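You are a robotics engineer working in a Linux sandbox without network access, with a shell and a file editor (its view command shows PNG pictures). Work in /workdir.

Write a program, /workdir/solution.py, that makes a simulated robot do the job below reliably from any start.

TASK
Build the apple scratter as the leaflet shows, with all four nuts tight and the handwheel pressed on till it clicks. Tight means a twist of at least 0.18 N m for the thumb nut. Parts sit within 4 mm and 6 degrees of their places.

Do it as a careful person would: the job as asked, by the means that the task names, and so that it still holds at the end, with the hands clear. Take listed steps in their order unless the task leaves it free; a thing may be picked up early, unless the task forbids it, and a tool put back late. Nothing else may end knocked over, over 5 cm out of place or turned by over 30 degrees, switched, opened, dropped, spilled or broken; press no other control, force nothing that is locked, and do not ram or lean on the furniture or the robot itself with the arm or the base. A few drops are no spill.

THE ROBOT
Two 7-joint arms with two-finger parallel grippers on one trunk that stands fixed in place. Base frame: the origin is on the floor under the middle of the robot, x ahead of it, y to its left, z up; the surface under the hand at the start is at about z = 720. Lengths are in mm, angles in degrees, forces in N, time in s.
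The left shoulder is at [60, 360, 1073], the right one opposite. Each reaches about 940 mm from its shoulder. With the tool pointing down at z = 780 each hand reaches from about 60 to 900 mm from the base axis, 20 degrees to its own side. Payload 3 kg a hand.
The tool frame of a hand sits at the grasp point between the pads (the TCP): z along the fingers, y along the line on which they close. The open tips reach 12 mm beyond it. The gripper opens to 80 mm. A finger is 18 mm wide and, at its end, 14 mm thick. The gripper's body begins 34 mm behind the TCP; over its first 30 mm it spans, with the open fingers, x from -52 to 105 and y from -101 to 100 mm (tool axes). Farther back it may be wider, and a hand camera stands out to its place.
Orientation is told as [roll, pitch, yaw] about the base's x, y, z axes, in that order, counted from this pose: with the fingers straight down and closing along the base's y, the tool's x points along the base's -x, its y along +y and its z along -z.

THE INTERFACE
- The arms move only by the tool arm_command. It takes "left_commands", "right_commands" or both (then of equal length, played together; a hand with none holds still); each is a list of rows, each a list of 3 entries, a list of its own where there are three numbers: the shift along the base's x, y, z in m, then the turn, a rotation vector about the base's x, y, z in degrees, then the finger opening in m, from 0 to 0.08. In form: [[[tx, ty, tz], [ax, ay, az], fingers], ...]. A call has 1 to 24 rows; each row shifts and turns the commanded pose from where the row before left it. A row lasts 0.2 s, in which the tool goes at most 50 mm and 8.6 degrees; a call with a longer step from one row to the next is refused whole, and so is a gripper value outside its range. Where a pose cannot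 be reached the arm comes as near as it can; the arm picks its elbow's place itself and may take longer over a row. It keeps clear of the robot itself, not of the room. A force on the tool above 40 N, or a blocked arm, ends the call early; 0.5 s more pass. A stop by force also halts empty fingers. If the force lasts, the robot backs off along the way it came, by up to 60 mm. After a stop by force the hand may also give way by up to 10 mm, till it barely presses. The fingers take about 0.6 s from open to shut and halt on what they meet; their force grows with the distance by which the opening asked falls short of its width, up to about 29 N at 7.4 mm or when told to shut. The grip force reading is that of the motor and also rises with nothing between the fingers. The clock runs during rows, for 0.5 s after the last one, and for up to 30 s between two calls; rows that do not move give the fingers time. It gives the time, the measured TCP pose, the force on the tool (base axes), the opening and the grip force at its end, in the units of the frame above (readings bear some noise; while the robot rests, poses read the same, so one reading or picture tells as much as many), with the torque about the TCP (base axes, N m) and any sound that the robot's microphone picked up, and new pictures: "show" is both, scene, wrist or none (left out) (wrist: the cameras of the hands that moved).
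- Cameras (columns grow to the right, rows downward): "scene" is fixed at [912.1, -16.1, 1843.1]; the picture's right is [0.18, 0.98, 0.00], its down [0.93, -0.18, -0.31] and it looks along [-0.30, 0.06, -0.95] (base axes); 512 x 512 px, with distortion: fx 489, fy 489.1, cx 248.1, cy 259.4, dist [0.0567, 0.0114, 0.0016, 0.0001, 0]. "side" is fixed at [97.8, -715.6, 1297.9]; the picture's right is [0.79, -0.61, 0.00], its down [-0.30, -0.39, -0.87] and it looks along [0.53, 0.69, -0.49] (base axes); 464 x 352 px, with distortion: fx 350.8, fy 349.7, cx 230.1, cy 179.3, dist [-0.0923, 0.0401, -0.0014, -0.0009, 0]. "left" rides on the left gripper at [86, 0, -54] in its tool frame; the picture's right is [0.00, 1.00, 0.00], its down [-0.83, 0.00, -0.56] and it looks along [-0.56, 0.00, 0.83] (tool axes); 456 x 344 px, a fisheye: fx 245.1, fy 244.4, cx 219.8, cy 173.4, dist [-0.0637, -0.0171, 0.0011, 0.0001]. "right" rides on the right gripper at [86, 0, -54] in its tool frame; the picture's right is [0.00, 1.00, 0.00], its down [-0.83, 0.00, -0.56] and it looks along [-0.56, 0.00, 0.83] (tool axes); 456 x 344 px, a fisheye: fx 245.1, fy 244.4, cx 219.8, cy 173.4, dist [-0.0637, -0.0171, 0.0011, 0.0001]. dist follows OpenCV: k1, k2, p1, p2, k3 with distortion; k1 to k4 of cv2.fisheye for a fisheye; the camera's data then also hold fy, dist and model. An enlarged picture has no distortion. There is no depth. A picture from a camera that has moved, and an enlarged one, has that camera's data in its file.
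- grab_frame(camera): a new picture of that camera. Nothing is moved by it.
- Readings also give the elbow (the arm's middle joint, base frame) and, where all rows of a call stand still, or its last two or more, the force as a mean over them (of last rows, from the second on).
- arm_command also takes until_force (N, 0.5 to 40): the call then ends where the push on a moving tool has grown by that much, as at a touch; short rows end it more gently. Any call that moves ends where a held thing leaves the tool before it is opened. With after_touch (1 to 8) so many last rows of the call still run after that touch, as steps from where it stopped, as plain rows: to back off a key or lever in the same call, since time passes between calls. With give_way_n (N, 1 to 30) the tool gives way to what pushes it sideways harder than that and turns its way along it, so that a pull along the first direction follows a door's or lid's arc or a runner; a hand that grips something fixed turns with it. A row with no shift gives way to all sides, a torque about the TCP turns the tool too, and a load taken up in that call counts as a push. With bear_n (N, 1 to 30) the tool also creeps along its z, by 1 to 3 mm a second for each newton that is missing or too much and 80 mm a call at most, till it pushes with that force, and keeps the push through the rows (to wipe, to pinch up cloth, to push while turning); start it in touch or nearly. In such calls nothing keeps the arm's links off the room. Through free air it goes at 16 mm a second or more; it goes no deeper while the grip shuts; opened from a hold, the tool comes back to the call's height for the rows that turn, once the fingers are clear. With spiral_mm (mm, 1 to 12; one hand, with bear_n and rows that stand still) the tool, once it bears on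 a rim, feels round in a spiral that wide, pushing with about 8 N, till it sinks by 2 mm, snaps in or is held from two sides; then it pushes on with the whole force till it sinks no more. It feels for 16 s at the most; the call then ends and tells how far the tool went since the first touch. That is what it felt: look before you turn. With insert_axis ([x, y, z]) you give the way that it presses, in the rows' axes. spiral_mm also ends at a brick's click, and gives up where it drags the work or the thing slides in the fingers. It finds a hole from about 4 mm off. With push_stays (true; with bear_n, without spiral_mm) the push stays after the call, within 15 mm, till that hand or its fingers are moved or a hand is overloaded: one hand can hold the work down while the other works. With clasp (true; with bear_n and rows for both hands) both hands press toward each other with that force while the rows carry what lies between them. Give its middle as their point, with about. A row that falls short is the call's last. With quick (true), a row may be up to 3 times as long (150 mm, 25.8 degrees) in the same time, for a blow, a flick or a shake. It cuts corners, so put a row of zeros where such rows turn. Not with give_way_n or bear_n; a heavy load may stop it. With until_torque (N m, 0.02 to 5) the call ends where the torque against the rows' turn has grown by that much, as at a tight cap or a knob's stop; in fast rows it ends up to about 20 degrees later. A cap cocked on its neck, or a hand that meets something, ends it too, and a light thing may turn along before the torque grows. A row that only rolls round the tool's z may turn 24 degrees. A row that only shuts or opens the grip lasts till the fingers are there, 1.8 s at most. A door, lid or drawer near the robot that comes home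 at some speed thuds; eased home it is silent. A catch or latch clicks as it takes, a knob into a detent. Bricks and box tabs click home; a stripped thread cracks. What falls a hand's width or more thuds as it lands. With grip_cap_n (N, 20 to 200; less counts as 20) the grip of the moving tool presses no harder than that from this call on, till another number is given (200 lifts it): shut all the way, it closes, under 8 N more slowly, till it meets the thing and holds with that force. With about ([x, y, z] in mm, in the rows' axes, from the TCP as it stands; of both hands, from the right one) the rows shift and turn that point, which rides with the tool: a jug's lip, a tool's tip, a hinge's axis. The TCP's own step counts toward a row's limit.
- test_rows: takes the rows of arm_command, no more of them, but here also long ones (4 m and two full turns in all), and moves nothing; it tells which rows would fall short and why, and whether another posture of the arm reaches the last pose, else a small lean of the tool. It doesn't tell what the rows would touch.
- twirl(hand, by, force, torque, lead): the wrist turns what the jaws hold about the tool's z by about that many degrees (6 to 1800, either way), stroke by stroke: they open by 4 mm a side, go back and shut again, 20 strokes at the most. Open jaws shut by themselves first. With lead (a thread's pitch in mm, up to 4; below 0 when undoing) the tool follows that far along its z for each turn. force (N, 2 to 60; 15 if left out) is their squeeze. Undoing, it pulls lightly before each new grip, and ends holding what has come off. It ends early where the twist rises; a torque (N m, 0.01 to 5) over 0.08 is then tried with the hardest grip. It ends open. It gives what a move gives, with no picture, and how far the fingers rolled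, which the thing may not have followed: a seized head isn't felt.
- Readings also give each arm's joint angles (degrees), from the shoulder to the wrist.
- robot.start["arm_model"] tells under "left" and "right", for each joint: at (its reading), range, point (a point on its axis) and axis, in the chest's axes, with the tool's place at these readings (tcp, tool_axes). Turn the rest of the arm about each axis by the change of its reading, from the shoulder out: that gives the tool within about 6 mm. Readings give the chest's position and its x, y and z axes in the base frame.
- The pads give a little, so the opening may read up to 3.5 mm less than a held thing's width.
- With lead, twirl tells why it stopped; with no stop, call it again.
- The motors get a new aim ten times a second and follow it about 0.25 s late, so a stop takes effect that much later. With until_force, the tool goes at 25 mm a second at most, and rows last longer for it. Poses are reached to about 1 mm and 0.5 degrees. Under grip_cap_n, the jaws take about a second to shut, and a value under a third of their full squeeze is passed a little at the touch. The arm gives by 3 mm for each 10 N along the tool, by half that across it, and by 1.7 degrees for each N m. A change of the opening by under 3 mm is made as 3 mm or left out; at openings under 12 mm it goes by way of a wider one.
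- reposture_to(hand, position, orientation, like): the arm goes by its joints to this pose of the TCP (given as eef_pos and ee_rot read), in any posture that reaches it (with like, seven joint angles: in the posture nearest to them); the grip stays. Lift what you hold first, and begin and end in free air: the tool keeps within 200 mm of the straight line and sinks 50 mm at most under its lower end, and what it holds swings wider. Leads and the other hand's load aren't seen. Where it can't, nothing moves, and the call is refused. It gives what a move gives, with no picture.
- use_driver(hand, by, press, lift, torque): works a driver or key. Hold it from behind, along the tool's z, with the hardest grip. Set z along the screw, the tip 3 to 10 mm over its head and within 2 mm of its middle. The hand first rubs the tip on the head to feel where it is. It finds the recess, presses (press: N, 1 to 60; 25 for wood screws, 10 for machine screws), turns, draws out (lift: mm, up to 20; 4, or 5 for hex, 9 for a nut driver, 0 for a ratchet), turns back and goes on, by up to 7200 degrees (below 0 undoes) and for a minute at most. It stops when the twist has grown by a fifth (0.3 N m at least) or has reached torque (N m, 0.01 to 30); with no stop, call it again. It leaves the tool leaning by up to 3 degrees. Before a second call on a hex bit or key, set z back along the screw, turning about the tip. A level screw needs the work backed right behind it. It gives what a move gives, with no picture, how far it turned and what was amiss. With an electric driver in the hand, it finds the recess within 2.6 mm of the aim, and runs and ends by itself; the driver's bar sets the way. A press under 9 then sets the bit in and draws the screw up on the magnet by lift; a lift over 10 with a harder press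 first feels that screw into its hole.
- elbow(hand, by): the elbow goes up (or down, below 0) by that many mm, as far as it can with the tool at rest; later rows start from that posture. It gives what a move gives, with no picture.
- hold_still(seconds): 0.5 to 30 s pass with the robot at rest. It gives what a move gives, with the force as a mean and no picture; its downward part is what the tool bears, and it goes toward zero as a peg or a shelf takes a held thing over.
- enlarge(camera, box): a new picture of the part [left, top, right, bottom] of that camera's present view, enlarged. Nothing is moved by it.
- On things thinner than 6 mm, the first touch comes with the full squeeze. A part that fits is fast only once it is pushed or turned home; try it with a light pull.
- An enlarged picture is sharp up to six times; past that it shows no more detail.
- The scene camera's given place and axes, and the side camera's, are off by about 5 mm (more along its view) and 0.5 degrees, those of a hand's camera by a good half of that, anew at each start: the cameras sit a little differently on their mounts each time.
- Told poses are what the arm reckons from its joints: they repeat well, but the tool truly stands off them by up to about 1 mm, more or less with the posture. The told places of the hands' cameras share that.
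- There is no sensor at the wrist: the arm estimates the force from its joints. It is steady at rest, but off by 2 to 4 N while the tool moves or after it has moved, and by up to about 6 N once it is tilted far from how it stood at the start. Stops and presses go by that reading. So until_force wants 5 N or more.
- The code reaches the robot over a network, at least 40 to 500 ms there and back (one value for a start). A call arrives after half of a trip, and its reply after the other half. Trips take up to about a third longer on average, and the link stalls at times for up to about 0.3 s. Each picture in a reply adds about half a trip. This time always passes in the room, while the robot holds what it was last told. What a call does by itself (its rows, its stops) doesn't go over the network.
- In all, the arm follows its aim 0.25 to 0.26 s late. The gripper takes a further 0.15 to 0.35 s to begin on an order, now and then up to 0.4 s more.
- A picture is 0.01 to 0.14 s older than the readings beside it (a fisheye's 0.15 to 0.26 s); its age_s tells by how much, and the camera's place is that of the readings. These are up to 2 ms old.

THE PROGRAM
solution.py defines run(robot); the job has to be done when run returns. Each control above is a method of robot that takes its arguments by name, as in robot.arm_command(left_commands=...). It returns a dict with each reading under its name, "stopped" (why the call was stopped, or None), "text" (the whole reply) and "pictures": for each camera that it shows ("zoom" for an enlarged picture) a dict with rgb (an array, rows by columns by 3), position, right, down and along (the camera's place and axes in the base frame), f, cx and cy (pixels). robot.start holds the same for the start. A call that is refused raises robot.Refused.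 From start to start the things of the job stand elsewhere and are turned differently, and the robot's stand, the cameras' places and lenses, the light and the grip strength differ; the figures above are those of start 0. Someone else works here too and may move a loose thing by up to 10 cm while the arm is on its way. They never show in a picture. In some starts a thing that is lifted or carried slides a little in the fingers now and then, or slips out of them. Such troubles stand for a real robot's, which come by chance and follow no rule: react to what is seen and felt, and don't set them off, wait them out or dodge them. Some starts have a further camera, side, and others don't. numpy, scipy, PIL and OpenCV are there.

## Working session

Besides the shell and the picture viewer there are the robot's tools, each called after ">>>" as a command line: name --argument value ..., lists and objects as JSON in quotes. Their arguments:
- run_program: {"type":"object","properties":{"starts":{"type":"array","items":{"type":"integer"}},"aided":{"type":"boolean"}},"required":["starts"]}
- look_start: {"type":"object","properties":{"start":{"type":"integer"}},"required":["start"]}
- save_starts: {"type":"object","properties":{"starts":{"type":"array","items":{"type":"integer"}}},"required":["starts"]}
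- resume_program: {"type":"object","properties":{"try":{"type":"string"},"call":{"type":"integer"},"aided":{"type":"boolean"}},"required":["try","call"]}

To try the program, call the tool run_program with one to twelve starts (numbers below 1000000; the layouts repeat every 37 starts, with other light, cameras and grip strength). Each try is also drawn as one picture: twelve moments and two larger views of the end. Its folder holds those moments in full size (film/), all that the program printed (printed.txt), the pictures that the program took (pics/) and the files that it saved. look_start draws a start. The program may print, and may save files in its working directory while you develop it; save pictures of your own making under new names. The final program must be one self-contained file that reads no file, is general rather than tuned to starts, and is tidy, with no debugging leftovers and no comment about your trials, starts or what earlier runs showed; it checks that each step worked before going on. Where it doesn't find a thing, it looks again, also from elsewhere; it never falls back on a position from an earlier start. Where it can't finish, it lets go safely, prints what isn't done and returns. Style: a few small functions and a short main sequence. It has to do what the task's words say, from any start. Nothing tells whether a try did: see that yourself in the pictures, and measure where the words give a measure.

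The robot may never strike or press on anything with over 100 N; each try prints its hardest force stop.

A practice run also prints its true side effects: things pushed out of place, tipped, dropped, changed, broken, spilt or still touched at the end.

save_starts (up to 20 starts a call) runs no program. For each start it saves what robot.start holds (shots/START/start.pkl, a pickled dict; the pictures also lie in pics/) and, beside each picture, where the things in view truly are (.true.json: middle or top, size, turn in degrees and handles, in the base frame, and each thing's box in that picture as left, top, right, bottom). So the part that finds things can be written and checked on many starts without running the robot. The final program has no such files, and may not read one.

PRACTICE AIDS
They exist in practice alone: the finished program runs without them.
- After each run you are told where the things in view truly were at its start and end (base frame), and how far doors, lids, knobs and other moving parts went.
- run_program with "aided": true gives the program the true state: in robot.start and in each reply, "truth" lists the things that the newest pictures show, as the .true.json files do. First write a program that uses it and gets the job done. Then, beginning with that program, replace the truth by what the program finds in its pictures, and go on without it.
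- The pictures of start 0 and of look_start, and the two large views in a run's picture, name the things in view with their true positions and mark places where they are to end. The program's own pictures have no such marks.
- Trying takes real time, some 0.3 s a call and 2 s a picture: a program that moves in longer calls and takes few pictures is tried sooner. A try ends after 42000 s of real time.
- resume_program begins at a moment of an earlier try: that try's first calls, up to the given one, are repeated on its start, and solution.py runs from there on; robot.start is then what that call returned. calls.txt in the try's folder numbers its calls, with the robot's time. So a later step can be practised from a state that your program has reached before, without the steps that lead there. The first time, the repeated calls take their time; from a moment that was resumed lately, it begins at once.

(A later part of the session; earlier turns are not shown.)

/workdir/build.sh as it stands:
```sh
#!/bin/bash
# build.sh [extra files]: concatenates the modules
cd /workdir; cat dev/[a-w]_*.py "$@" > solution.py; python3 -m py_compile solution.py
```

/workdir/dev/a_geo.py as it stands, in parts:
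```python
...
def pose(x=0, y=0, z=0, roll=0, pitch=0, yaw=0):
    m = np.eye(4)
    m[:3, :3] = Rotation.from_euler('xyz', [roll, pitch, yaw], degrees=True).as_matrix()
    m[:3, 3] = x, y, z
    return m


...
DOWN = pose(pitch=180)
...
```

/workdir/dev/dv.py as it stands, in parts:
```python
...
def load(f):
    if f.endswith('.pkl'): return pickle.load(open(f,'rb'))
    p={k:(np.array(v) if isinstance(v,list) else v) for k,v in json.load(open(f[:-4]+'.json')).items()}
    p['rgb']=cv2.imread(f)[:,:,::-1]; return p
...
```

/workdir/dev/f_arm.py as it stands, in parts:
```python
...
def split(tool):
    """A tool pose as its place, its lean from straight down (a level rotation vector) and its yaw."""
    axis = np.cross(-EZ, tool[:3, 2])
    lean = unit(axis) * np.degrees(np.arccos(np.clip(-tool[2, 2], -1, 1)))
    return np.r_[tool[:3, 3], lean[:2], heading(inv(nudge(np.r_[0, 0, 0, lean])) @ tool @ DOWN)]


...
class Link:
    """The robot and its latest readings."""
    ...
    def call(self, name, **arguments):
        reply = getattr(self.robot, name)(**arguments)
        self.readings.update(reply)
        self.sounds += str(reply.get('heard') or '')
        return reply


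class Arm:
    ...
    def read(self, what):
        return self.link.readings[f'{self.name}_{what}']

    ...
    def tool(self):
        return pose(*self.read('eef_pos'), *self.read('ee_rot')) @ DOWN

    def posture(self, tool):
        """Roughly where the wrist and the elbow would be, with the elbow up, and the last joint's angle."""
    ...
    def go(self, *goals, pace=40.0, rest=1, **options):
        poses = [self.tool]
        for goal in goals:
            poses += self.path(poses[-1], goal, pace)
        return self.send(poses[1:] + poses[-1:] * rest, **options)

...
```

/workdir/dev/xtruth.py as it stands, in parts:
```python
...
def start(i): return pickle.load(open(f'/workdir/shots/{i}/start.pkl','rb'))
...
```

>>> run_program --starts '[1,16]'

```text
start 1: the program ran to its end; ended at 2308 s after 1056 calls; force stops 1, the hardest at 40 N; side effects: none; picture: runs/020_start1/film.png
truly, at the start (base frame, mm): scratter base middle [550.0, 1.0, 801.0], turned -78.0 degrees; pulp dish middle [655.0, 433.0, 735.0], turned -121.0 degrees; oak cheek middle [555.0, 154.0, 770.0], turned -93.0 degrees; top rail middle [546.0, -150.0, 731.0], turned -90.0 degrees; bronze bush middle [355.0, -71.0, 733.0], turned -122.0 degrees; oak cheek middle [575.0, 206.0, 770.0], turned 92.0 degrees; top rail middle [628.0, -227.0, 731.0], turned -94.0 degrees; bronze bush middle [486.0, -286.0, 733.0], turned -120.0 degrees; breast board middle [550.0, 300.0, 768.0], turned 0.0 degrees; breast board middle [550.0, 260.0, 768.0], turned 0.0 degrees; studded drum middle [741.0, 209.0, 758.0], turned 180.0 degrees; green hopper middle [525.0, -425.0, 751.0], turned 89.0 degrees; thumb nut middle [721.0, -57.0, 731.0], turned -161.0 degrees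; thumb nut middle [849.0, 239.0, 731.0], turned -64.0 degrees; thumb nut middle [589.0, -292.0, 731.0], turned -79.0 degrees; thumb nut middle [794.0, -46.0, 731.0], turned -93.0 degrees
truly, at the end (base frame, mm): scratter base middle [550.0, 0.0, 801.0], turned -78.0 degrees; pulp dish middle [550.0, -1.0, 750.0], turned 102.0 degrees; oak cheek middle [537.0, 59.0, 790.0], turned 102.0 degrees; top rail middle [562.0, -58.0, 851.0], turned -78.0 degrees; bronze bush middle [538.0, 59.0, 827.0], turned 102.0 degrees; oak cheek middle [563.0, -59.0, 790.0], turned -78.0 degrees; top rail middle [538.0, 59.0, 851.0], turned -78.0 degrees; bronze bush middle [563.0, -59.0, 827.0], turned -78.0 degrees; breast board middle [513.0, -6.0, 820.0], turned -78.0 degrees; breast board middle [587.0, 9.0, 820.0], turned -78.0 degrees; studded drum middle [554.0, -15.0, 833.0], turned -168.0 degrees; green hopper middle [550.0, 1.0, 893.0], turned 102.0 degrees; thumb nut middle [627.0, 48.0, 881.0], turned -72.0 degrees; thumb nut middle [459.0, 42.0, 881.0], turned 136.0 degrees; thumb nut middle [640.0, -42.0, 881.0], turned 34.0 degrees; thumb nut middle [484.0, -76.0, 881.0], turned -137.0 degrees
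Trouble: the hand does not get at the nut
Trouble: the hand does not get at the nut
Trouble: the hand does not get at the nut
Trouble: the hand does not get at the nut
Trouble: the hand does not get at the nut
Trouble: the hand does not get at the nut
Trouble: the hand does not get at the nut
Trouble: the hand does not get at the nut
Trouble: the hand does not get at the nut
Trouble: the nut is not on its rod
Not done: a tight nut, wheel

start 16: the program ran to its end; ended at 1931 s after 870 calls; force stops 0; side effects: none; picture: runs/020_start16/film.png
truly, at the start (base frame, mm): scratter base middle [384.0, -56.0, 801.0], turned -114.0 degrees; pulp dish middle [704.0, 396.0, 735.0], turned 178.0 degrees; oak cheek middle [572.0, 100.0, 770.0], turned -87.0 degrees; top rail middle [562.0, -243.0, 731.0], turned 114.0 degrees; bronze bush middle [478.0, -365.0, 733.0], turned -128.0 degrees; oak cheek middle [583.0, 160.0, 770.0], turned 90.0 degrees; top rail middle [638.0, -43.0, 731.0], turned -101.0 degrees; bronze bush middle [375.0, -314.0, 733.0], turned 157.0 degrees; breast board middle [550.0, 250.0, 768.0], turned 0.0 degrees; breast board middle [550.0, 210.0, 768.0], turned 0.0 degrees; studded drum middle [741.0, 159.0, 758.0], turned 180.0 degrees; green hopper middle [621.0, -420.0, 751.0], turned 171.0 degrees; thumb nut middle [833.0, 219.0, 731.0], turned -24.0 degrees; thumb nut middle [772.0, 18.0, 731.0], turned 96.0 degrees; thumb nut middle [733.0, -127.0, 731.0], turned 61.0 degrees; thumb nut middle [595.0, -157.0, 731.0], turned 146.0 degrees
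truly, at the end (base frame, mm): scratter base middle [382.0, -54.0, 801.0], turned -115.0 degrees; pulp dish middle [382.0, -55.0, 750.0], turned -115.0 degrees; oak cheek middle [356.0, -109.0, 790.0], turned -115.0 degrees; top rail middle [357.0, -109.0, 851.0], turned 65.0 degrees; bronze bush middle [408.0, 0.0, 827.0], turned 65.0 degrees; oak cheek middle [408.0, -1.0, 790.0], turned 65.0 degrees; top rail middle [408.0, -1.0, 851.0], turned 65.0 degrees; bronze bush middle [356.0, -109.0, 827.0], turned 65.0 degrees; breast board middle [416.0, -71.0, 820.0], turned -116.0 degrees; breast board middle [348.0, -39.0, 820.0], turned -116.0 degrees; studded drum middle [374.0, -70.0, 833.0], turned 155.0 degrees; green hopper middle [382.0, -55.0, 893.0], turned -115.0 degrees; thumb nut middle [480.0, -34.0, 881.0], turned 163.0 degrees; thumb nut middle [429.0, -143.0, 881.0], turned -75.0 degrees; thumb nut middle [284.0, -74.0, 881.0], turned 12.0 degrees; thumb nut middle [335.0, 34.0, 881.0], turned 129.0 degrees
Trouble: the nut is not on its rod
solution.py:1468: UserWarning: Gimbal lock detected. Setting third angle to zero since it is not possible to uniquely determine all angles.
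  if before: before(*a,**k)
The scratter is built.
```

```bash
cd /workdir; ls runs | tail -3; grep -nE "FIT|STAGE|TROUBLE|TIGHTEN|END|test_rows|FOUND" runs/020_start1/log.txt | cut -c1-230
```

```text
019_start0
020_start1
020_start16
2:[41 71s] FOUND True base (550.6 1.0 719.7 | 0.0 0.0 -78.0) hopper(524,-424,88) cheek(575,207,92) cheek(556,154,-93) dish(656,432,59) board(550,261,0) board(550,301,-0) drum(742,225,-91) rail(546,-150,90) rail(628,-226,86) wheel(
3:[41 71s] STAGE rail right score 11.9 from (545.5 -149.6 719.8 | 0.0 0.0 89.9) tool (545.5 -149.6 734.8 | -0.0 0.0 -0.1) open 32 to (340.0 160.0 720.0 | 0.0 0.0 0.0)
8:[63 130s] STAGE nut right score 9.0 from (793.8 -46.9 719.9 | 0.0 -0.0 -8.0) tool (791.0 -48.0 742.2 | 8.0 -10.0 22.0) open 38 to (380.0 -200.0 720.0 | 0.0 0.0 0.0)
14:[80 170s] STAGE nut left score 8.9 from (849.1 239.2 719.9 | 0.0 -0.0 -8.0) tool (859.1 261.8 743.3 | -8.0 -20.0 -38.0) open 80 to (380.0 360.0 720.0 | 0.0 0.0 180.0)
20:[101 220s] FIT dish left score 7.8 from (656.3 431.9 719.8 | 0.0 -0.0 58.9) tool (658.7 478.6 744.8 | 0.0 0.0 -31.1) open 24 to (550.6 1.0 734.7 | -0.0 -0.0 102.0)
33:[132 276s] FIT cheek left score 10.9 from (575.5 207.2 719.2 | -0.0 0.0 91.8) tool (598.5 207.9 807.2 | 0.0 0.0 -178.2) open 30 to (563.2 -57.8 740.1 | 0.0 0.0 -78.1)
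45:[168 346s] FIT cheek right score 11.8 from (555.6 154.4 719.6 | 0.0 0.0 -93.1) tool (578.5 153.2 807.6 | -0.0 0.0 176.9) open 30 to (538.0 59.2 740.5 | 0.0 0.0 102.1)
58:[208 427s] FIT bush right score 5.9 from (485.1 -285.3 719.8 | -0.0 -0.0 61.2) tool (485.1 -285.3 742.8 | 0.0 -0.0 -28.8) open 38 to (562.7 -58.5 813.1 | 0.0 0.0 -78.0)
71:[243 492s] FIT bush right score 5.9 from (354.8 -69.5 719.7 | 0.0 0.0 59.2) tool (354.8 -69.5 742.7 | 0.0 -0.0 149.2) open 38 to (538.0 59.5 814.2 | 0.0 0.0 -78.0)
83:[280 561s] FIT board left score 8.6 from (549.9 300.5 728.0 | -0.0 0.0 -0.5) tool (549.9 300.5 798.0 | -0.0 0.0 -0.5) open 22 to (512.9 -7.3 779.3 | 0.0 0.0 -78.1)
96:[309 614s] FIT board left score 11.9 from (550.4 261.2 727.6 | 0.0 -0.0 0.0) tool (550.4 261.2 797.6 | 0.0 -0.0 0.0) open 22 to (587.9 9.2 779.9 | 0.0 0.0 -78.1)
108:[343 678s] FIT drum left score 10.9 from (741.7 225.1 757.5 | -0.0 0.0 -90.7) tool (740.5 122.1 757.5 | -10.0 0.0 -90.7) open 30 to (550.7 1.6 832.5 | 0.0 0.0 -78.0)
120:[379 742s] FIT rail right score 4.9 from (339.7 160.1 720.1 | 0.0 0.0 0.1) tool (339.7 104.1 735.1 | 0.0 -0.0 90.1) open 32 to (563.9 -57.6 839.9 | 0.0 0.0 -77.9)
133:[413 807s] FIT rail right score 4.9 from (627.9 -226.3 720.0 | 0.0 0.0 85.7) tool (572.1 -222.1 735.0 | -0.0 0.0 -4.3) open 32 to (538.2 59.2 840.1 | 0.0 0.0 -78.0)
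146:[441 856s] FIT hopper right score 11.9 from (523.9 -424.4 719.3 | 0.0 0.0 88.5) tool (523.9 -424.4 769.3 | 0.0 0.0 88.5) open 80 to (550.8 0.6 861.3 | 0.0 0.0 101.8)
159:[476 919s] FIT nut right score 10.0 from (381.1 -199.6 719.9 | -0.0 -0.0 0.0) tool (381.1 -199.6 741.9 | -0.0 -0.0 45.0) open 38 to (485.5 -74.3 869.5 | 0.0 0.0 42.2)
169:[505 976s] TIGHTEN [ 60. -80.] [(45, -45), (45, -45)]
213:[583 1240s] FIT nut left score 9.9 from (379.2 360.2 720.0 | 0.0 -0.0 180.0) tool (379.2 360.2 742.0 | -0.0 0.0 -15.0) open 38 to (460.6 42.6 870.3 | 0.0 0.0 -17.9)
223:[619 1307s] TIGHTEN [-60. -80.] [(45, -45), (45, -45)]
257:[669 1472s] FIT nut right score 9.8 from (589.0 -291.7 719.9 | 0.0 -0.0 -8.0) tool (589.0 -291.7 741.9 | 0.0 -0.0 22.0) open 38 to (640.4 -42.6 870.2 | 0.0 0.0 161.9)
267:[700 1531s] TIGHTEN [60. 80.] [(45, -45), (40, -45)]
307:[754 1728s] FIT nut left score 5.3 from (720.6 -57.0 719.9 | 0.0 -0.0 -8.0) tool (720.6 -57.0 741.9 | -0.0 -0.0 22.0) open 38 to (615.9 75.7 869.8 | 0.0 0.0 -138.1)
310:[764 1752s] TROUBLE in carry_out the hand does not get at the nut
312:[783 1782s] FOUND True base (549.8 0.3 719.8 | 0.0 0.0 -77.7) wheel(813,-366,122) nut(721,-57,-8) leaflet(836,-13,0) rack(550,261,0) rack(550,301,-0) cradle(742,225,-91)
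313:[783 1782s] FIT nut left score 5.5 from (721.0 -57.0 719.9 | 0.0 -0.0 -8.0) tool (721.0 -57.0 741.9 | 0.0 0.0 -158.0) open 38 to (615.2 76.0 869.8 | 0.0 0.0 -137.7)
316:[790 1801s] TROUBLE in carry_out the hand does not get at the nut
318:[809 1841s] FOUND True base (550.2 1.0 719.4 | 0.0 0.0 -77.7) wheel(813,-365,122) nut(721,-57,-8) leaflet(836,-13,0) rack(550,261,0) rack(550,301,-0) cradle(742,225,-91)
319:[809 1841s] FIT nut left score 5.1 from (720.9 -56.5 719.7 | 0.0 0.0 -8.0) tool (720.9 -56.5 741.7 | -0.0 -0.0 -173.0) open 38 to (615.6 76.7 869.4 | 0.0 0.0 -137.7)
322:[816 1863s] TROUBLE in carry_out the hand does not get at the nut
324:[835 1898s] FOUND True base (549.9 0.8 719.7 | 0.0 0.0 -77.9) wheel(814,-366,122) nut(721,-57,-8) leaflet(836,-13,0) rack(550,261,0) rack(550,301,-0) cradle(742,225,-91)
325:[835 1898s] FIT nut left score 5.4 from (721.0 -57.0 719.8 | 0.0 -0.0 -8.0) tool (721.0 -57.0 741.8 | -0.0 0.0 172.0) open 38 to (615.6 76.2 869.7 | 0.0 0.0 -137.9)
328:[844 1923s] TROUBLE in carry_out the hand does not get at the nut
330:[864 1959s] FOUND True base (549.8 0.1 719.3 | 0.0 0.0 -78.0) wheel(813,-366,122) nut(721,-57,-8) leaflet(836,-13,0) rack(550,261,0) rack(550,301,-0) cradle(742,225,-91)
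331:[864 1959s] FIT nut left score 5.9 from (720.9 -56.7 720.0 | -0.0 -0.0 -8.0) tool (720.9 -56.7 742.0 | 0.0 0.0 157.0) open 38 to (615.5 75.5 869.3 | 0.0 0.0 -138.0)
333:[869 1972s]       test_rows left hand would fall short: row 1 (row 1: joint 1 at its end (1 is at the shoulder); short by 234.0 mm and 21.0 degrees; another posture of the arm reaches the last pose)
334:[869 1972s] TROUBLE in carry_out the hand does not get at the nut
336:[889 2002s] FOUND True base (550.2 0.3 719.7 | 0.0 0.0 -77.7) wheel(813,-366,122) nut(721,-57,-8) leaflet(836,-13,0) rack(550,261,0) rack(550,301,-0) cradle(742,225,-91)
337:[889 2002s] FIT nut left score 5.1 from (720.9 -56.9 719.8 | 0.0 -0.0 -8.0) tool (720.9 -56.9 741.8 | -0.0 0.0 142.0) open 38 to (615.6 76.0 869.7 | 0.0 0.0 -137.7)
339:[894 2015s]       test_rows left hand would fall short: row 1 (row 1: joint 1 at its end (1 is at the shoulder); short by 234.0 mm and 23.0 degrees; another posture of the arm reaches the last pose)
340:[894 2015s] TROUBLE in carry_out the hand does not get at the nut
342:[914 2055s] FOUND True base (550.2 0.9 719.4 | 0.0 0.0 -77.7) wheel(813,-365,121) nut(721,-57,-8) leaflet(836,-13,0) rack(550,261,0) rack(550,301,-0) cradle(742,225,-91)
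343:[914 2055s] FIT nut left score 3.8 from (720.9 -56.6 719.7 | 0.0 0.0 -8.0) tool (720.9 -56.6 741.7 | -0.0 -0.0 127.0) open 38 to (615.5 76.5 869.4 | 0.0 0.0 -137.7)
345:[919 2071s]       test_rows left hand would fall short: row 1 (row 1: joint 1 at its end (1 is at the shoulder); short by 234.0 mm and 25.0 degrees; another posture of the arm reaches the last pose)
346:[919 2071s] TROUBLE in carry_out the hand does not get at the nut
348:[939 2106s] FOUND True base (550.0 0.9 719.5 | 0.0 0.0 -77.9) wheel(813,-366,122) nut(721,-57,-8) leaflet(836,-13,0) rack(550,261,0) rack(550,301,-0) cradle(742,225,-91)
349:[939 2106s] FIT nut left score 2.6 from (721.0 -56.9 719.7 | 0.0 -0.0 -8.0) tool (721.0 -56.9 741.7 | 0.0 0.0 -53.0) open 38 to (615.6 76.4 869.5 | 0.0 0.0 -137.9)
352:[947 2128s] TROUBLE in carry_out the hand does not get at the nut
354:[966 2162s] FOUND True base (549.7 0.5 719.1 | 0.0 0.0 -78.0) wheel(813,-365,122) nut(721,-56,-8) leaflet(836,-13,0) rack(550,261,0) rack(550,301,-0) cradle(742,225,-91)
355:[966 2162s] STAGE nut right score 11.6 from (720.8 -56.4 720.0 | -0.0 -0.0 -8.0) tool (723.5 -57.6 742.4 | 0.0 -10.0 157.0) open 38 to (660.0 -180.0 720.0 | 0.0 0.0 90.0)
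361:[983 2201s] FIT nut right score 9.8 from (659.8 -180.0 720.0 | 0.0 -0.0 90.0) tool (659.8 -180.0 742.0 | 0.0 0.0 15.0) open 38 to (615.5 75.8 869.1 | 0.0 0.0 -168.0)
364:[991 2217s] TROUBLE in carry_out the hand does not get at the nut
366:[1010 2246s] FOUND True base (549.9 0.3 719.8 | 0.0 0.0 -77.8) wheel(813,-365,122) nut(659,-180,-8) leaflet(836,-13,0) rack(550,261,0) rack(550,301,-0) cradle(742,225,-91)
367:[1010 2246s] FIT nut right score 9.8 from (659.4 -180.3 719.8 | -0.0 -0.0 -8.0) tool (659.4 -180.3 741.8 | -0.0 -0.0 -8.0) open 38 to (615.4 75.8 869.8 | 0.0 0.0 -167.8)
378:[1047 2296s] TIGHTEN [-60.  80.] [(45, -45), (45, -45)]
380:[1054 2302s] TROUBLE in nut_height the nut is not on its rod
381:[1056 2308s] END cpu 102
```

View /workdir/runs/020_start16/film.png

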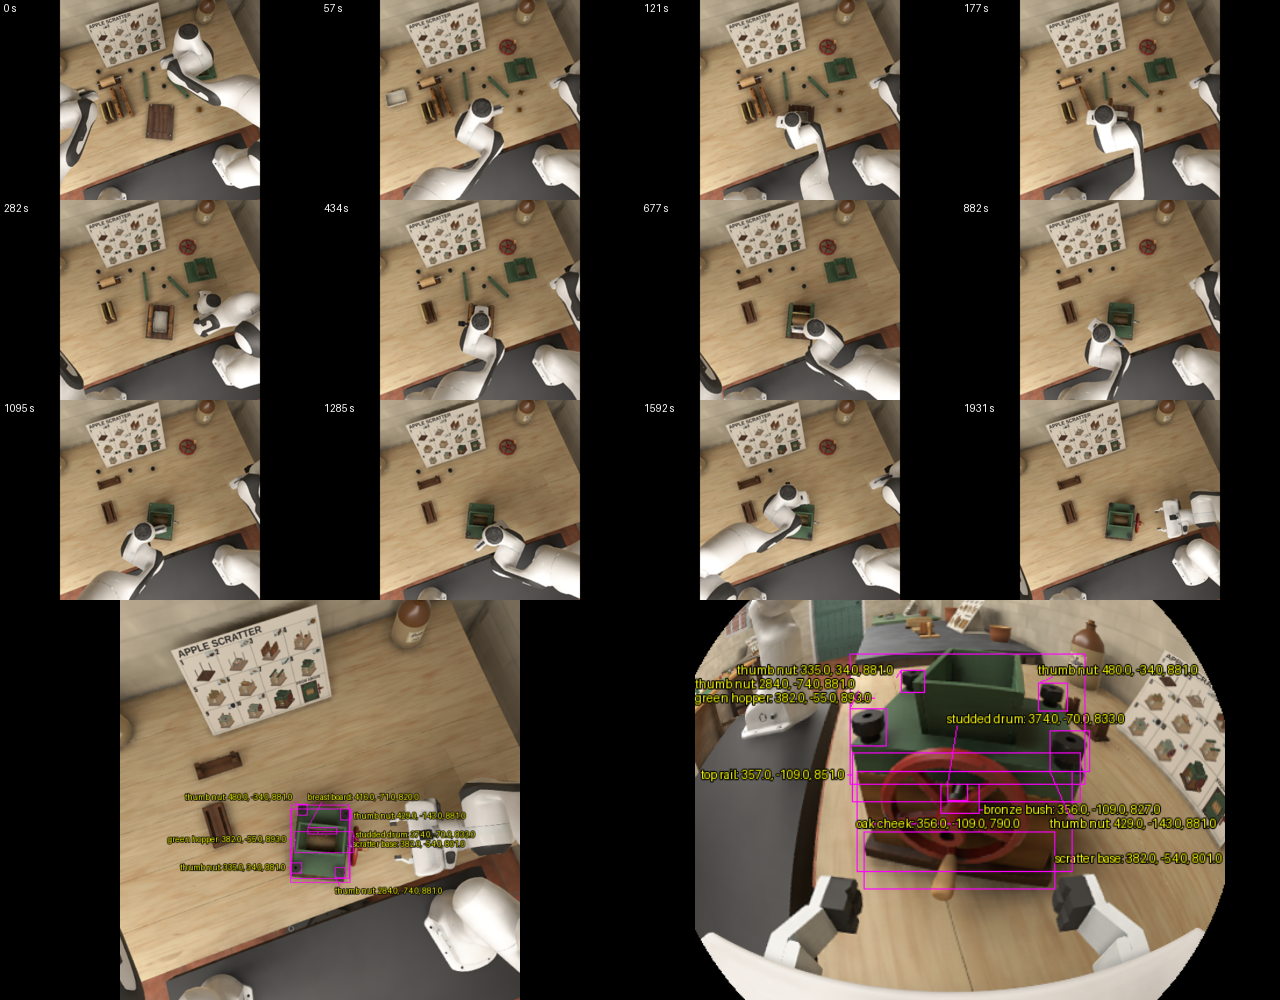

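```bash
cd /workdir && sed -n '159,212p;307,316p;349,353p;361,381p' runs/020_start1/log.txt | cut -c1-250 | grep -v "nut_height \["
```

```text
[476 919s] FIT nut right score 10.0 from (381.1 -199.6 719.9 | -0.0 -0.0 0.0) tool (381.1 -199.6 741.9 | -0.0 -0.0 45.0) open 38 to (485.5 -74.3 869.5 | 0.0 0.0 42.2)
[478 927s]    #113 sight [ 0.2   0.25 -0.02  0.   -0.   -0.  ] m=0.86/0.50
[485 939s]    #114 feel gap 25.2 [-0.02 -0.1  -0.1  -0.03 -0.1   0.  ] m=0.94/0.33 [-0.02 -0.1  -0.1  -0.03 -0.1   0.  ] m=0.94/0.33
[487 944s]    #115 feel gap 25.2 [ 0.16  0.29 -0.02 -0.03 -0.05 -0.  ] m=0.92/0.33 [ 0.16  0.29 -0.02 -0.03 -0.05 -0.  ] m=0.92/0.33
[492 953s]    #116 aim [ 0.65  0.16  0.49  0.01  0.02 -0.16] m=0.71/0.13 [-0.04 -0.09  0.2   0.    0.13 -0.  ] m=0.78/0.33
[494 956s]    #117 aim [ 0.1  -0.16  0.38 -0.    0.02  0.01] m=0.73/0.12 [ 0.   -0.09 -0.08  0.    0.09  0.  ] m=0.82/0.33
[499 965s]    #118 aim [-0.14  0.3  -0.14  0.    0.02  0.07] m=0.73/0.12 [ 0.03 -0.14  0.02  0.    0.07  0.  ] m=0.75/0.33
[502 971s]       arm_command in ['carry_out', 'insert'] STOP stopped in row 6 (right hand): the force on the tool changed by as much as was asked; the  heard None F [-1.8, -2.5, 0.6] T [0.16, 0.09, -0.08] at [485.3, -75.1, 899.3]
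[503 971s]    #119 feel gap 25.2 [ 0.25  0.22  0.14 -0.03 -0.27  0.  ] m=0.93/0.33 [ 0.02  0.2   0.3  -0.03 -0.27  0.  ] m=0.93/0.33
[503 971s]       off seat [-0.87  0.07  6.87  0.08 -0.12 -0.13] F [-1.8, -2.5, 0.6]
[505 976s] TIGHTEN [ 60. -80.] [(45, -45), (45, -45)]
[508 983s]       height 6.86
[510 990s]       height 6.34
[514 1002s]       height 5.46
[518 1013s]       height 4.89
[521 1022s]       height 4.26
[526 1036s]       height 3.71
[530 1047s]       height 2.98
[533 1056s]       height 2.31
[535 1063s]       height 1.62
[540 1077s]       height 0.96
[546 1094s]       height 0.67
[549 1105s]       height 0.35
[553 1118s]       height 0.23
[556 1129s]       height -0.00
[559 1140s]       height -0.30
[563 1153s]       height -0.48
[566 1164s]       height -0.66
[572 1182s]       height -0.90
[575 1200s]       height -0.89
[578 1212s]       height -1.00
[581 1224s]       height -0.86
[582 1238s]       twirl in ['build', 'tighten'] STOP the twist at the wrist rose to the torque asked for heard None F [0.8, -0.9, -0.3] T [0.32, 0.08, -0.01] at [484.6, -76.6, 893.1]
[754 1728s] FIT nut left score 5.3 from (720.6 -57.0 719.9 | 0.0 -0.0 -8.0) tool (720.6 -57.0 741.9 | -0.0 -0.0 22.0) open 38 to (615.9 75.7 869.8 | 0.0 0.0 -138.1)
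[760 1745s]    #190 sight [ 0.96  0.84  0.02  0.   -0.    0.  ] m=0.88/0.51
[764 1752s]       arm_command in ['pick', 'descend'] STOP stopped in row 7 (left hand): the arm was blocked (forearm on something outside); the comm heard None F [-0.6, 0.1, -0.2] T [0.06, -0.06, -0.21] at [728.3, -62.0, 763.0]
[764 1752s] TROUBLE in carry_out the hand does not get at the nut
[783 1782s]    #191 survey [ 0.22 -0.21  0.06  0.    0.   -0.1 ] m=0.63/0.97
[783 1782s] FOUND True base (549.8 0.3 719.8 | 0.0 0.0 -77.7) wheel(813,-366,122) nut(721,-57,-8) leaflet(836,-13,0) rack(550,261,0) rack(550,301,-0) cradle(742,225,-91)
[783 1782s] FIT nut left score 5.5 from (721.0 -57.0 719.9 | 0.0 -0.0 -8.0) tool (721.0 -57.0 741.9 | 0.0 0.0 -158.0) open 38 to (615.2 76.0 869.8 | 0.0 0.0 -137.7)
[787 1796s]    #192 sight [ 0.05 -0.2  -0.   -0.    0.   -0.  ] m=0.90/0.51
[790 1801s]       arm_command in ['pick', 'descend'] STOP stopped in row 7 (left hand): the arm was blocked (forearm on something outside); the comm heard None F [0.4, 0.4, -0.4] T [0.02, 0.19, -0.36] at [727.2, -62.6, 761.5]
[790 1801s] TROUBLE in carry_out the hand does not get at the nut
[939 2106s] FIT nut left score 2.6 from (721.0 -56.9 719.7 | 0.0 -0.0 -8.0) tool (721.0 -56.9 741.7 | 0.0 0.0 -53.0) open 38 to (615.6 76.4 869.5 | 0.0 0.0 -137.9)
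[943 2121s]    #204 sight [ 0.81 -0.14 -0.   -0.   -0.    0.  ] m=0.85/0.50
[947 2128s]       arm_command in ['pick', 'descend'] STOP stopped in row 7 (left hand): the arm was blocked (forearm on something outside); the comm heard None F [-0.7, 1.0, 0.7] T [-0.15, 0.11, -0.38] at [727.2, -61.9, 762.1]
[947 2128s] TROUBLE in carry_out the hand does not get at the nut
[966 2162s]    #205 survey [ 0.41 -0.33 -0.38  0.   -0.   -0.06] m=0.67/0.33
[983 2201s] FIT nut right score 9.8 from (659.8 -180.0 720.0 | 0.0 -0.0 90.0) tool (659.8 -180.0 742.0 | 0.0 0.0 15.0) open 38 to (615.5 75.8 869.1 | 0.0 0.0 -168.0)
[986 2208s]    #210 sight [-0.42 -0.38 -0.03 -0.   -0.   -0.  ] m=0.86/0.51
[991 2217s]       arm_command in ['pick', 'descend'] STOP stopped in row 4 (right hand): the arm was blocked (forearm on something outside); the com heard None F [-1.3, 0.8, 0.4] T [0.1, -0.06, 0.09] at [663.2, -180.1, 763.7]
[991 2217s] TROUBLE in carry_out the hand does not get at the nut
[1010 2246s]    #211 survey [0.24 0.11 0.65 0.   0.   0.16] m=0.64/0.98
[1010 2246s] FOUND True base (549.9 0.3 719.8 | 0.0 0.0 -77.8) wheel(813,-365,122) nut(659,-180,-8) leaflet(836,-13,0) rack(550,261,0) rack(550,301,-0) cradle(742,225,-91)
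[1010 2246s] FIT nut right score 9.8 from (659.4 -180.3 719.8 | -0.0 -0.0 -8.0) tool (659.4 -180.3 741.8 | -0.0 -0.0 -8.0) open 38 to (615.4 75.8 869.8 | 0.0 0.0 -167.8)
[1012 2255s]    #212 sight [ 0.37 -0.23 -0.04  0.   -0.   -0.  ] m=0.82/0.51
[1018 2264s]    #213 feel gap 26.6 [-0.25 -0.36  0.2  -0.01 -0.07 -0.  ] m=0.90/0.34 [-0.25 -0.36  0.2  -0.01 -0.07 -0.  ] m=0.90/0.34
[1021 2272s]    #214 feel gap 26.6 [-0.01  0.49 -0.16 -0.01 -0.11  0.  ] m=0.94/0.34 [-0.01  0.49 -0.16 -0.01 -0.11  0.  ] m=0.94/0.34
[1026 2276s]    #215 aim [-1.08  0.19  0.07 -0.03  0.02 -0.36] m=0.71/0.12 [ 0.11 -0.26 -0.04  0.    0.12 -0.  ] m=0.75/0.34
[1031 2279s]    #216 aim [ 0.28  0.08 -0.32 -0.03  0.02 -0.02] m=0.72/0.12 [ 0.13 -0.11  0.08 -0.    0.01 -0.  ] m=0.82/0.34
[1036 2283s]    #217 aim [-0.07 -0.27  0.09 -0.02  0.02  0.05] m=0.72/0.12 [ 0.11  0.03  0.16 -0.   -0.07  0.  ] m=0.85/0.35
[1043 2289s]    #218 feel gap 26.6 [-0.56 -0.15 -0.49 -0.01 -0.   -0.  ] m=0.94/0.34 [-0.48 -0.15 -0.56 -0.01  0.01 -0.  ] m=0.94/0.34
[1043 2289s]       off seat [ -4.5   29.5   44.67  -0.64   0.37 -13.46] F [0.1, 0.0, 0.0]
[1045 2292s]    #219 feel gap 26.6 [ 0.28  0.16  0.09 -0.04  0.04 -0.  ] m=0.93/0.34 [-0.02  0.11  0.29 -0.02 -0.    0.  ] m=0.93/0.34
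[1045 2292s]       off seat [ -4.95  29.72   3.99  -0.5    0.39 -13.46] F [-0.6, 0.7, -0.5]
[1047 2296s] TIGHTEN [-60.  80.] [(45, -45), (45, -45)]
[1054 2302s] TROUBLE in nut_height the nut is not on its rod
[1056 2308s] END cpu 102
```

```bash
cd /workdir && grep -n -B8 -A8 TROUBLE runs/020_start16/log.txt | cut -c1-220; sed -n '/FIT wheel/,$p' runs/020_start16/log.txt | cut -c1-250; tail -5 runs/020_start16/calls.txt
```

```text
193-[506 962s]       height 2.38
194-[508 969s]    #129 nut_height [-1.47 -1.2   0.11  0.   -0.01 -0.15] m=0.84/0.01 [-1.36  0.31 -0.46 -0.   -0.    0.  ] m=0.50/0.46
195-[508 969s]       height 1.82
196-[510 976s]    #130 nut_height [-1.18 -1.22  0.14  0.   -0.01 -0.06] m=0.87/0.01 [-1.53  0.35 -0.59 -0.   -0.    0.  ] m=0.56/0.46
197-[510 976s]       height 1.11
198-[513 982s]    #131 nut_height [-1.19 -1.14  0.    0.01 -0.01 -0.11] m=0.85/0.01 [-1.32  0.31 -0.28 -0.   -0.    0.  ] m=0.50/0.47
199-[513 982s]       height 0.84
200-[516 993s]    #132 nut_height [-1.8  -1.9   0.09  0.01 -0.01 -0.11] m=0.83/0.01 [-0.93  0.21 -0.17 -0.   -0.   -0.  ] m=0.44/0.47
201:[516 993s] TROUBLE in nut_height the nut is not on its rod
202-[535 1021s]    #133 survey [ 0.61  0.21 -0.07  0.    0.   -0.11] m=0.67/0.51
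203-[535 1021s] FOUND True base (382.1 -55.0 720.4 | 0.0 0.0 -115.2) wheel(803,-402,-81) nut(731,-128,-8) nut(833,218,-8) nut(771,17,-8) leaflet(844,-50,0) rack(550,210,-0) rack(550,250,0) cradle(741,174,-90)
204-[535 1021s] TIGHTEN [-60. -80.] [(45, -45), (45, -35)]
205-[541 1039s]    #134 nut_height [-0.    0.25 -0.   -0.   -0.   -0.08] m=0.87/0.01 [-0.73  0.31 -0.13 -0.   -0.    0.  ] m=0.85/0.49
206-[541 1039s]       height 0.71
207-[545 1053s]    #135 nut_height [-0.13  0.2  -0.   -0.   -0.   -0.09] m=0.87/0.01 [-0.88  0.35 -0.18 -0.   -0.   -0.  ] m=0.84/0.49
208-[545 1053s]       height 0.53
209-[548 1064s]    #136 nut_height [-0.33  0.09 -0.13  0.   -0.   -0.1 ] m=0.87/0.01 [-1.02  0.4  -0.02 -0.   -0.   -0.  ] m=0.83/0.50
[808 1818s] FIT wheel right score 10.5 from (802.7 -402.0 719.8 | 0.0 -0.0 -81.4) tool (802.7 -402.0 742.3 | 0.0 -0.0 -81.4) open 40 to (343.4 -135.5 833.1 | 115.5 90.0 0.0)
[813 1833s]    #209 sight [-0.05  1.23  0.5   0.   -0.    0.19] m=0.71/0.62
[819 1842s]    #210 feel gap 25.6 [ 0.12 -0.08 -0.59  0.03 -0.31  0.04] m=0.77/0.40 [ 0.12 -0.08 -0.59  0.03 -0.32  0.04] m=0.77/0.40
[822 1849s]    #211 feel gap 25.6 [ 0.21 -0.16 -0.37  0.03  0.02  0.05] m=0.77/0.40 [ 0.21 -0.16 -0.37  0.03  0.02  0.05] m=0.77/0.40
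[831 1861s]    #212 aim [-0.31 -1.06 -0.08  0.    0.01 -0.03] m=0.72/0.09 [ 0.21 -0.07  1.    0.01  0.17  0.07] m=0.73/0.40
[839 1874s]    #213 aim [0.25 0.11 0.54 0.02 0.   0.21] m=0.66/0.11 [ 0.05 -0.02 -0.06 -0.01  0.02 -0.01] m=0.70/0.40
[844 1884s]    #214 aim [-0.23  0.03  0.11  0.02  0.01  0.11] m=0.65/0.11 [ 0.08  0.27  0.12 -0.02 -0.06  0.07] m=0.71/0.40
[848 1890s]    #215 feel gap 25.6 [-0.06  0.19  0.01 -0.06 -0.21  0.02] m=0.76/0.40 [-0.06  0.19  0.01 -0.06 -0.21  0.02] m=0.76/0.40
[848 1890s]       off seat [ 0.66  0.2  16.37  0.04 -0.28 -0.12] F [2.7, -2.4, 0.2]
[850 1893s]    #216 feel gap 25.6 [-0.55 -0.14 -0.28 -0.13  0.15 -0.31] m=0.77/0.40 [-0.55 -0.14 -0.28 -0.13  0.15 -0.32] m=0.77/0.40
[850 1893s]       off seat [ 0.55 -0.1   1.48  0.07 -0.12  0.2 ] F [1.2, -5.9, 0.3]
[855 1906s]       close_in 1.5 [1.7, 5.3]
[856 1908s]       close_in 1.5 [4.8, 8.8]
[857 1909s]       close_in 1.5 [7.2, 14.0]
[858 1911s]       close_in 1.5 [9.5, 17.4]
[859 1912s]       arm_command in ['press_wheel', 'close_in'] STOP None heard snap F [4.1, 10.5, 1.0] T [-0.42, -0.15, -0.32] at [417.7, 21.0, 835.0]
[859 1912s]       close_in 1.5 [11.2, 21.5]
[860 1914s]       close_in -9.5 [-1.6, -3.1]
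[865 1922s]    #217 seen_off_seat [-0.32  0.12  0.24  0.02 -0.01  0.01] m=0.64/0.10 [-0.04 -0.6   2.1   0.12 -0.08  0.18] m=0.71/0.63
[870 1931s] END cpu 53
866 1922.7 s arm_command
867 1927.1 s arm_command
868 1928.3 s arm_command
869 1929.9 s arm_command
870 1931.3 s arm_command
```

View /workdir/runs/020_start1/film.png

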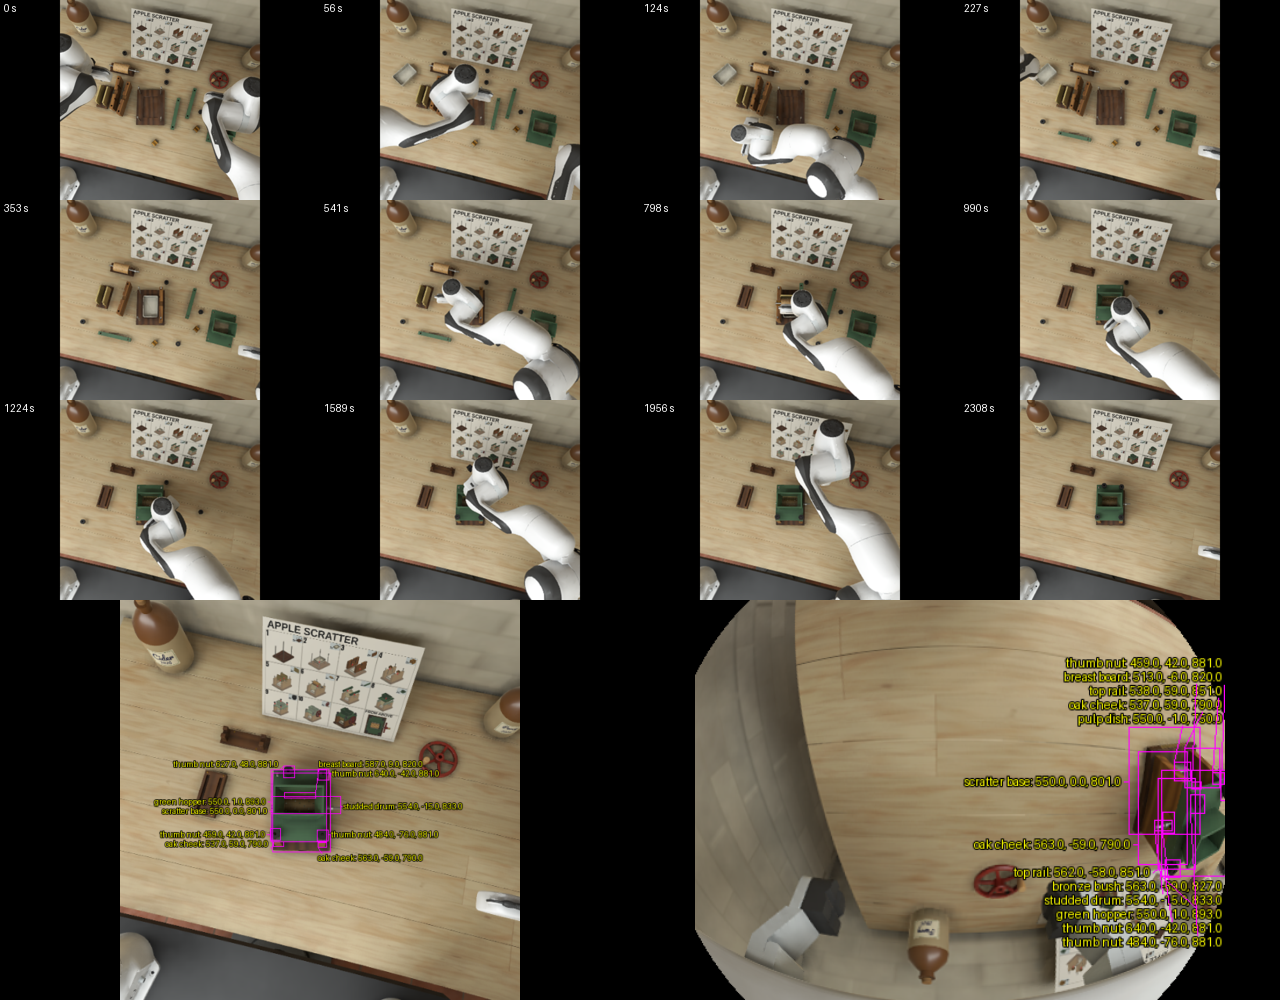

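```bash
cd /workdir && grep -h -B1 "twirl in" runs/020_start*/log.txt | grep height; grep -h -A2 TIGHTEN runs/020_start*/log.txt | grep " height"; grep -c twirl runs/020_start*/calls.txt; ls runs/020_start1/pics | wc -l; ls runs/020_start1/pics | tail -3; python3 - <<'E'
import pickle,numpy as np
s=pickle.load(open('/workdir/shots/1/start.pkl','rb'))
np.set_printoptions(suppress=True,precision=3)
for h in ('left','right'):
    m=s['arm_model'][h]; print(h,{k:np.array(v).round(2).tolist() for k,v in m.items()})
E
```

```text
[581 1224s]       height -0.86
[667 1457s]       height -0.39
[752 1714s]       height 0.42
[559 1112s]       height 0.05
[642 1340s]       height -0.25
[727 1595s]       height -0.47
[806 1802s]       height 0.60
[508 983s]       height 6.86
[621 1312s]       height 7.14
[703 1537s]       height 8.31
[487 899s]       height 7.27
[541 1039s]       height 0.71
[597 1196s]       height 7.44
[678 1422s]       height 7.01
[767 1684s]       height 7.60
runs/020_start1/calls.txt:24
runs/020_start16/calls.txt:21
608
995_left.png
997_left.json
997_left.pngTraceback (most recent call last):
  File "<stdin>", line 5, in <module>
numpy._core._exceptions._UFuncOutputCastingError: Cannot cast ufunc 'multiply' output from dtype('float64') to dtype('bool') with casting rule 'same_kind'
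```

```bash
cd /workdir && python3 - <<'E'
import pickle,numpy as np
s=pickle.load(open('/workdir/shots/1/start.pkl','rb'))
for h in ('left','right'):
    m=s['arm_model'][h]; print(h)
    for k,v in m.items(): print('  ',k,v)
print(s['left_joint angles'],s['left_eef_pos'],s['left_elbow'],s['chest position'])
for i in range(0,37,4):
    s=pickle.load(open(f'/workdir/shots/{i}/start.pkl','rb')); print(i,s['left_joint angles'],s['right_joint angles'],s['left_eef_pos'],s['chest position'],s['arm_model']['left']['point'][0])
E
```

```text
left
   at [7.29, -5.31, 4.7, 125.24, 0.46, 60.03, 11.74]
   range [[-164.0, 164.0], [-99.0, 99.0], [-164.0, 164.0], [6.0, 174.0], [-164.0, 164.0], [-33.0, 179.0], [-209.0, 119.0]]
   point [[60.0, 360.0, 0.0], [60.0, 360.0, 0.0], [31.0, 363.7, 314.6], [111.3, 346.6, 322.3], [477.3, 270.0, 202.1], [477.3, 270.0, 202.1], [563.5, 252.1, 95.1]]
   axis [[0.0, 0.0, -1.0], [0.1269, 0.9919, 0.0], [0.0919, -0.0118, -0.9957], [0.2073, 0.9782, 0.0076], [-0.8484, 0.176, 0.4992], [0.2034, 0.9791, 0.0006], [-0.0005, -0.0005, 1.0]]
   slides [False, False, False, False, False, False, False]
   tcp [563.6, 252.2, -4.9]
   tool_axes [[-1.0, -0.0001, -0.0005], [-0.0001, 1.0, 0.0005], [0.0005, 0.0005, -1.0]]
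right
   at [3.4, 0.3, -0.9, 127.9, 0.01, 51.78, 2.51]
   range [[-164.0, 164.0], [-99.0, 99.0], [-164.0, 164.0], [6.0, 174.0], [-164.0, 164.0], [-33.0, 179.0], [-209.0, 119.0]]
   point [[60.0, -360.0, 0.0], [60.0, -360.0, 0.0], [61.6, -359.9, 316.0], [144.0, -356.3, 315.6], [496.5, -341.0, 143.0], [496.5, -341.0, 143.0], [584.5, -337.1, 36.0]]
   axis [[0.0, 0.0, 1.0], [-0.0593, 0.9982, 0.0], [0.0051, 0.0003, 1.0], [-0.0435, 0.9991, -0.0001], [0.7851, 0.0342, -0.6184], [-0.0434, 0.9991, 0.0], [0.0004, 0.0, -1.0]]
   slides [False, False, False, False, False, False, False]
   tcp [584.5, -337.1, -64.0]
   tool_axes [[-1.0, 0.0003, -0.0004], [0.0003, 1.0, 0.0], [0.0004, 0.0, -1.0]]
[7.3, -5.3, 4.7, 125.2, 0.5, 60.0, 11.7] [563.8, 252.2, 1068.0] [111.1, 347.1, 1395.1] [0.0, -0.0, 1073.0]
0 [11.9, -2.7, 5.7, 133.5, 0.4, 49.2, 17.4] [9.7, 8.9, 4.9, 114.3, -0.8, 56.8, 14.9] [536.5, 208.3, 997.3] [0.2, 0.0, 1073.0] [60.0, 360.0, 0.0]
4 [8.4, -9.9, 6.5, 143.9, 1.5, 45.9, 13.6] [14.4, -9.0, 5.1, 135.5, 1.1, 53.4, 18.9] [493.7, 244.9, 983.7] [0.2, -0.0, 1073.1] [60.0, 360.0, 0.0]
8 [30.5, -1.9, 4.4, 130.0, 0.2, 51.9, 34.8] [5.1, -6.1, 3.0, 130.5, 0.4, 55.5, 7.9] [480.6, 66.3, 1012.5] [0.0, -0.1, 1073.1] [60.0, 360.0, 0.0]
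12 [17.9, 11.6, 5.1, 110.4, -1.2, 58.0, 23.4] [5.3, -27.7, 4.5, 149.4, 2.4, 58.2, 8.0] [615.0, 127.5, 1025.7] [-0.1, 0.1, 1073.1] [60.0, 360.0, 0.0]
16 [3.4, -1.7, 4.8, 128.7, 0.2, 53.0, 8.1] [8.5, 4.0, 4.6, 119.2, -0.5, 56.9, 13.4] [572.0, 285.4, 1018.9] [0.1, 0.0, 1073.0] [60.0, 360.0, 0.0]
20 [13.3, -1.5, 4.8, 136.8, 0.2, 44.6, 18.0] [5.8, -15.1, 4.4, 139.5, 1.4, 55.5, 9.3] [526.6, 207.1, 968.6] [-0.0, 0.2, 1073.0] [60.0, 360.0, 0.0]
24 [6.6, 2.9, 5.5, 132.2, -0.4, 45.0, 12.2] [17.0, -4.7, 4.9, 139.3, 0.5, 45.4, 21.6] [564.5, 252.3, 963.6] [0.2, -0.1, 1073.0] [60.0, 360.0, 0.0]
28 [10.3, 0.4, 4.9, 133.1, -0.1, 46.5, 15.3] [10.4, -7.2, 5.7, 140.9, 1.0, 46.2, 15.2] [550.2, 226.3, 976.8] [0.1, 0.1, 1073.0] [60.0, 360.0, 0.0]
32 [21.5, 4.9, 7.4, 125.7, -0.9, 49.6, 29.6] [2.0, -11.8, 4.6, 146.2, 1.3, 45.5, 5.6] [535.0, 98.3, 987.2] [-0.1, 0.1, 1073.1] [60.0, 360.0, 0.0]
36 [11.2, -10.2, 5.9, 136.8, 1.3, 53.3, 16.3] [11.0, 15.5, 4.6, 114.0, -1.6, 50.6, 16.4] [509.6, 220.2, 1028.5] [-0.0, 0.0, 1073.0] [60.0, 360.0, 0.0]
```

```bash
cd /workdir && cat > dev/x5.py <<'E'

def run(robot):
    np.set_printoptions(suppress=True,precision=0,linewidth=200)
    link=Link(robot); L,R=Arm(link,'left'),Arm(link,'right')
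    def st(tag,arm=R): print(f'{tag:10s} t={link.readings["time_s"]:.1f}',split(arm.tool),np.array(arm.read('joint angles')),'elbow off',np.array(arm.read('elbow'))-arm.posture(arm.tool)[1])
    L.go(pose(400,480,1080)@DOWN); st('L park',L)
    P=pose(400,-480,1080)@DOWN
    goals=[pose(700,0,930,yaw=100),pose(340,160,900,yaw=90),pose(550,-50,900,yaw=-60),pose(800,-200,900,yaw=180,pitch=30)]
    for g in goals:
        R.go(P); st('park'); R.go(g@DOWN); st('goal')
    r=link.call('elbow',hand='right',by=200); st('elbow'); print(r['text'][:150])
    for g in goals[:3]:
        R.go(g@DOWN); st('goal')
        r=link.call('elbow',hand='right',by=200); st('elbow')
        j=R.read('joint angles'); a=np.degrees(np.arctan2(*(R.tool[:2,3]-R.shoulder[:2])[::-1]))
        r=link.call('reposture_to',hand='right',position=R.read('eef_pos'),orientation=R.read('ee_rot'),like=[a,j[1],0,j[3],0,j[5],R.posture(R.tool)[2]]); st('repost')
    print(r['text'][:150])
    r=link.call('reposture_to',hand='right',position=[400,-480,1080],orientation=[0,0,0],like=[-19,-30,0,150,0,60,19]); st('repark')
    R.go(pose(1100,-480,1080)@DOWN); st('far'); print(link.readings['text'][:300])
    R.go(pose(-100)@R.tool); st('back 100')
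E
./build.sh dev/x5.py
```

```text
(no output)
```

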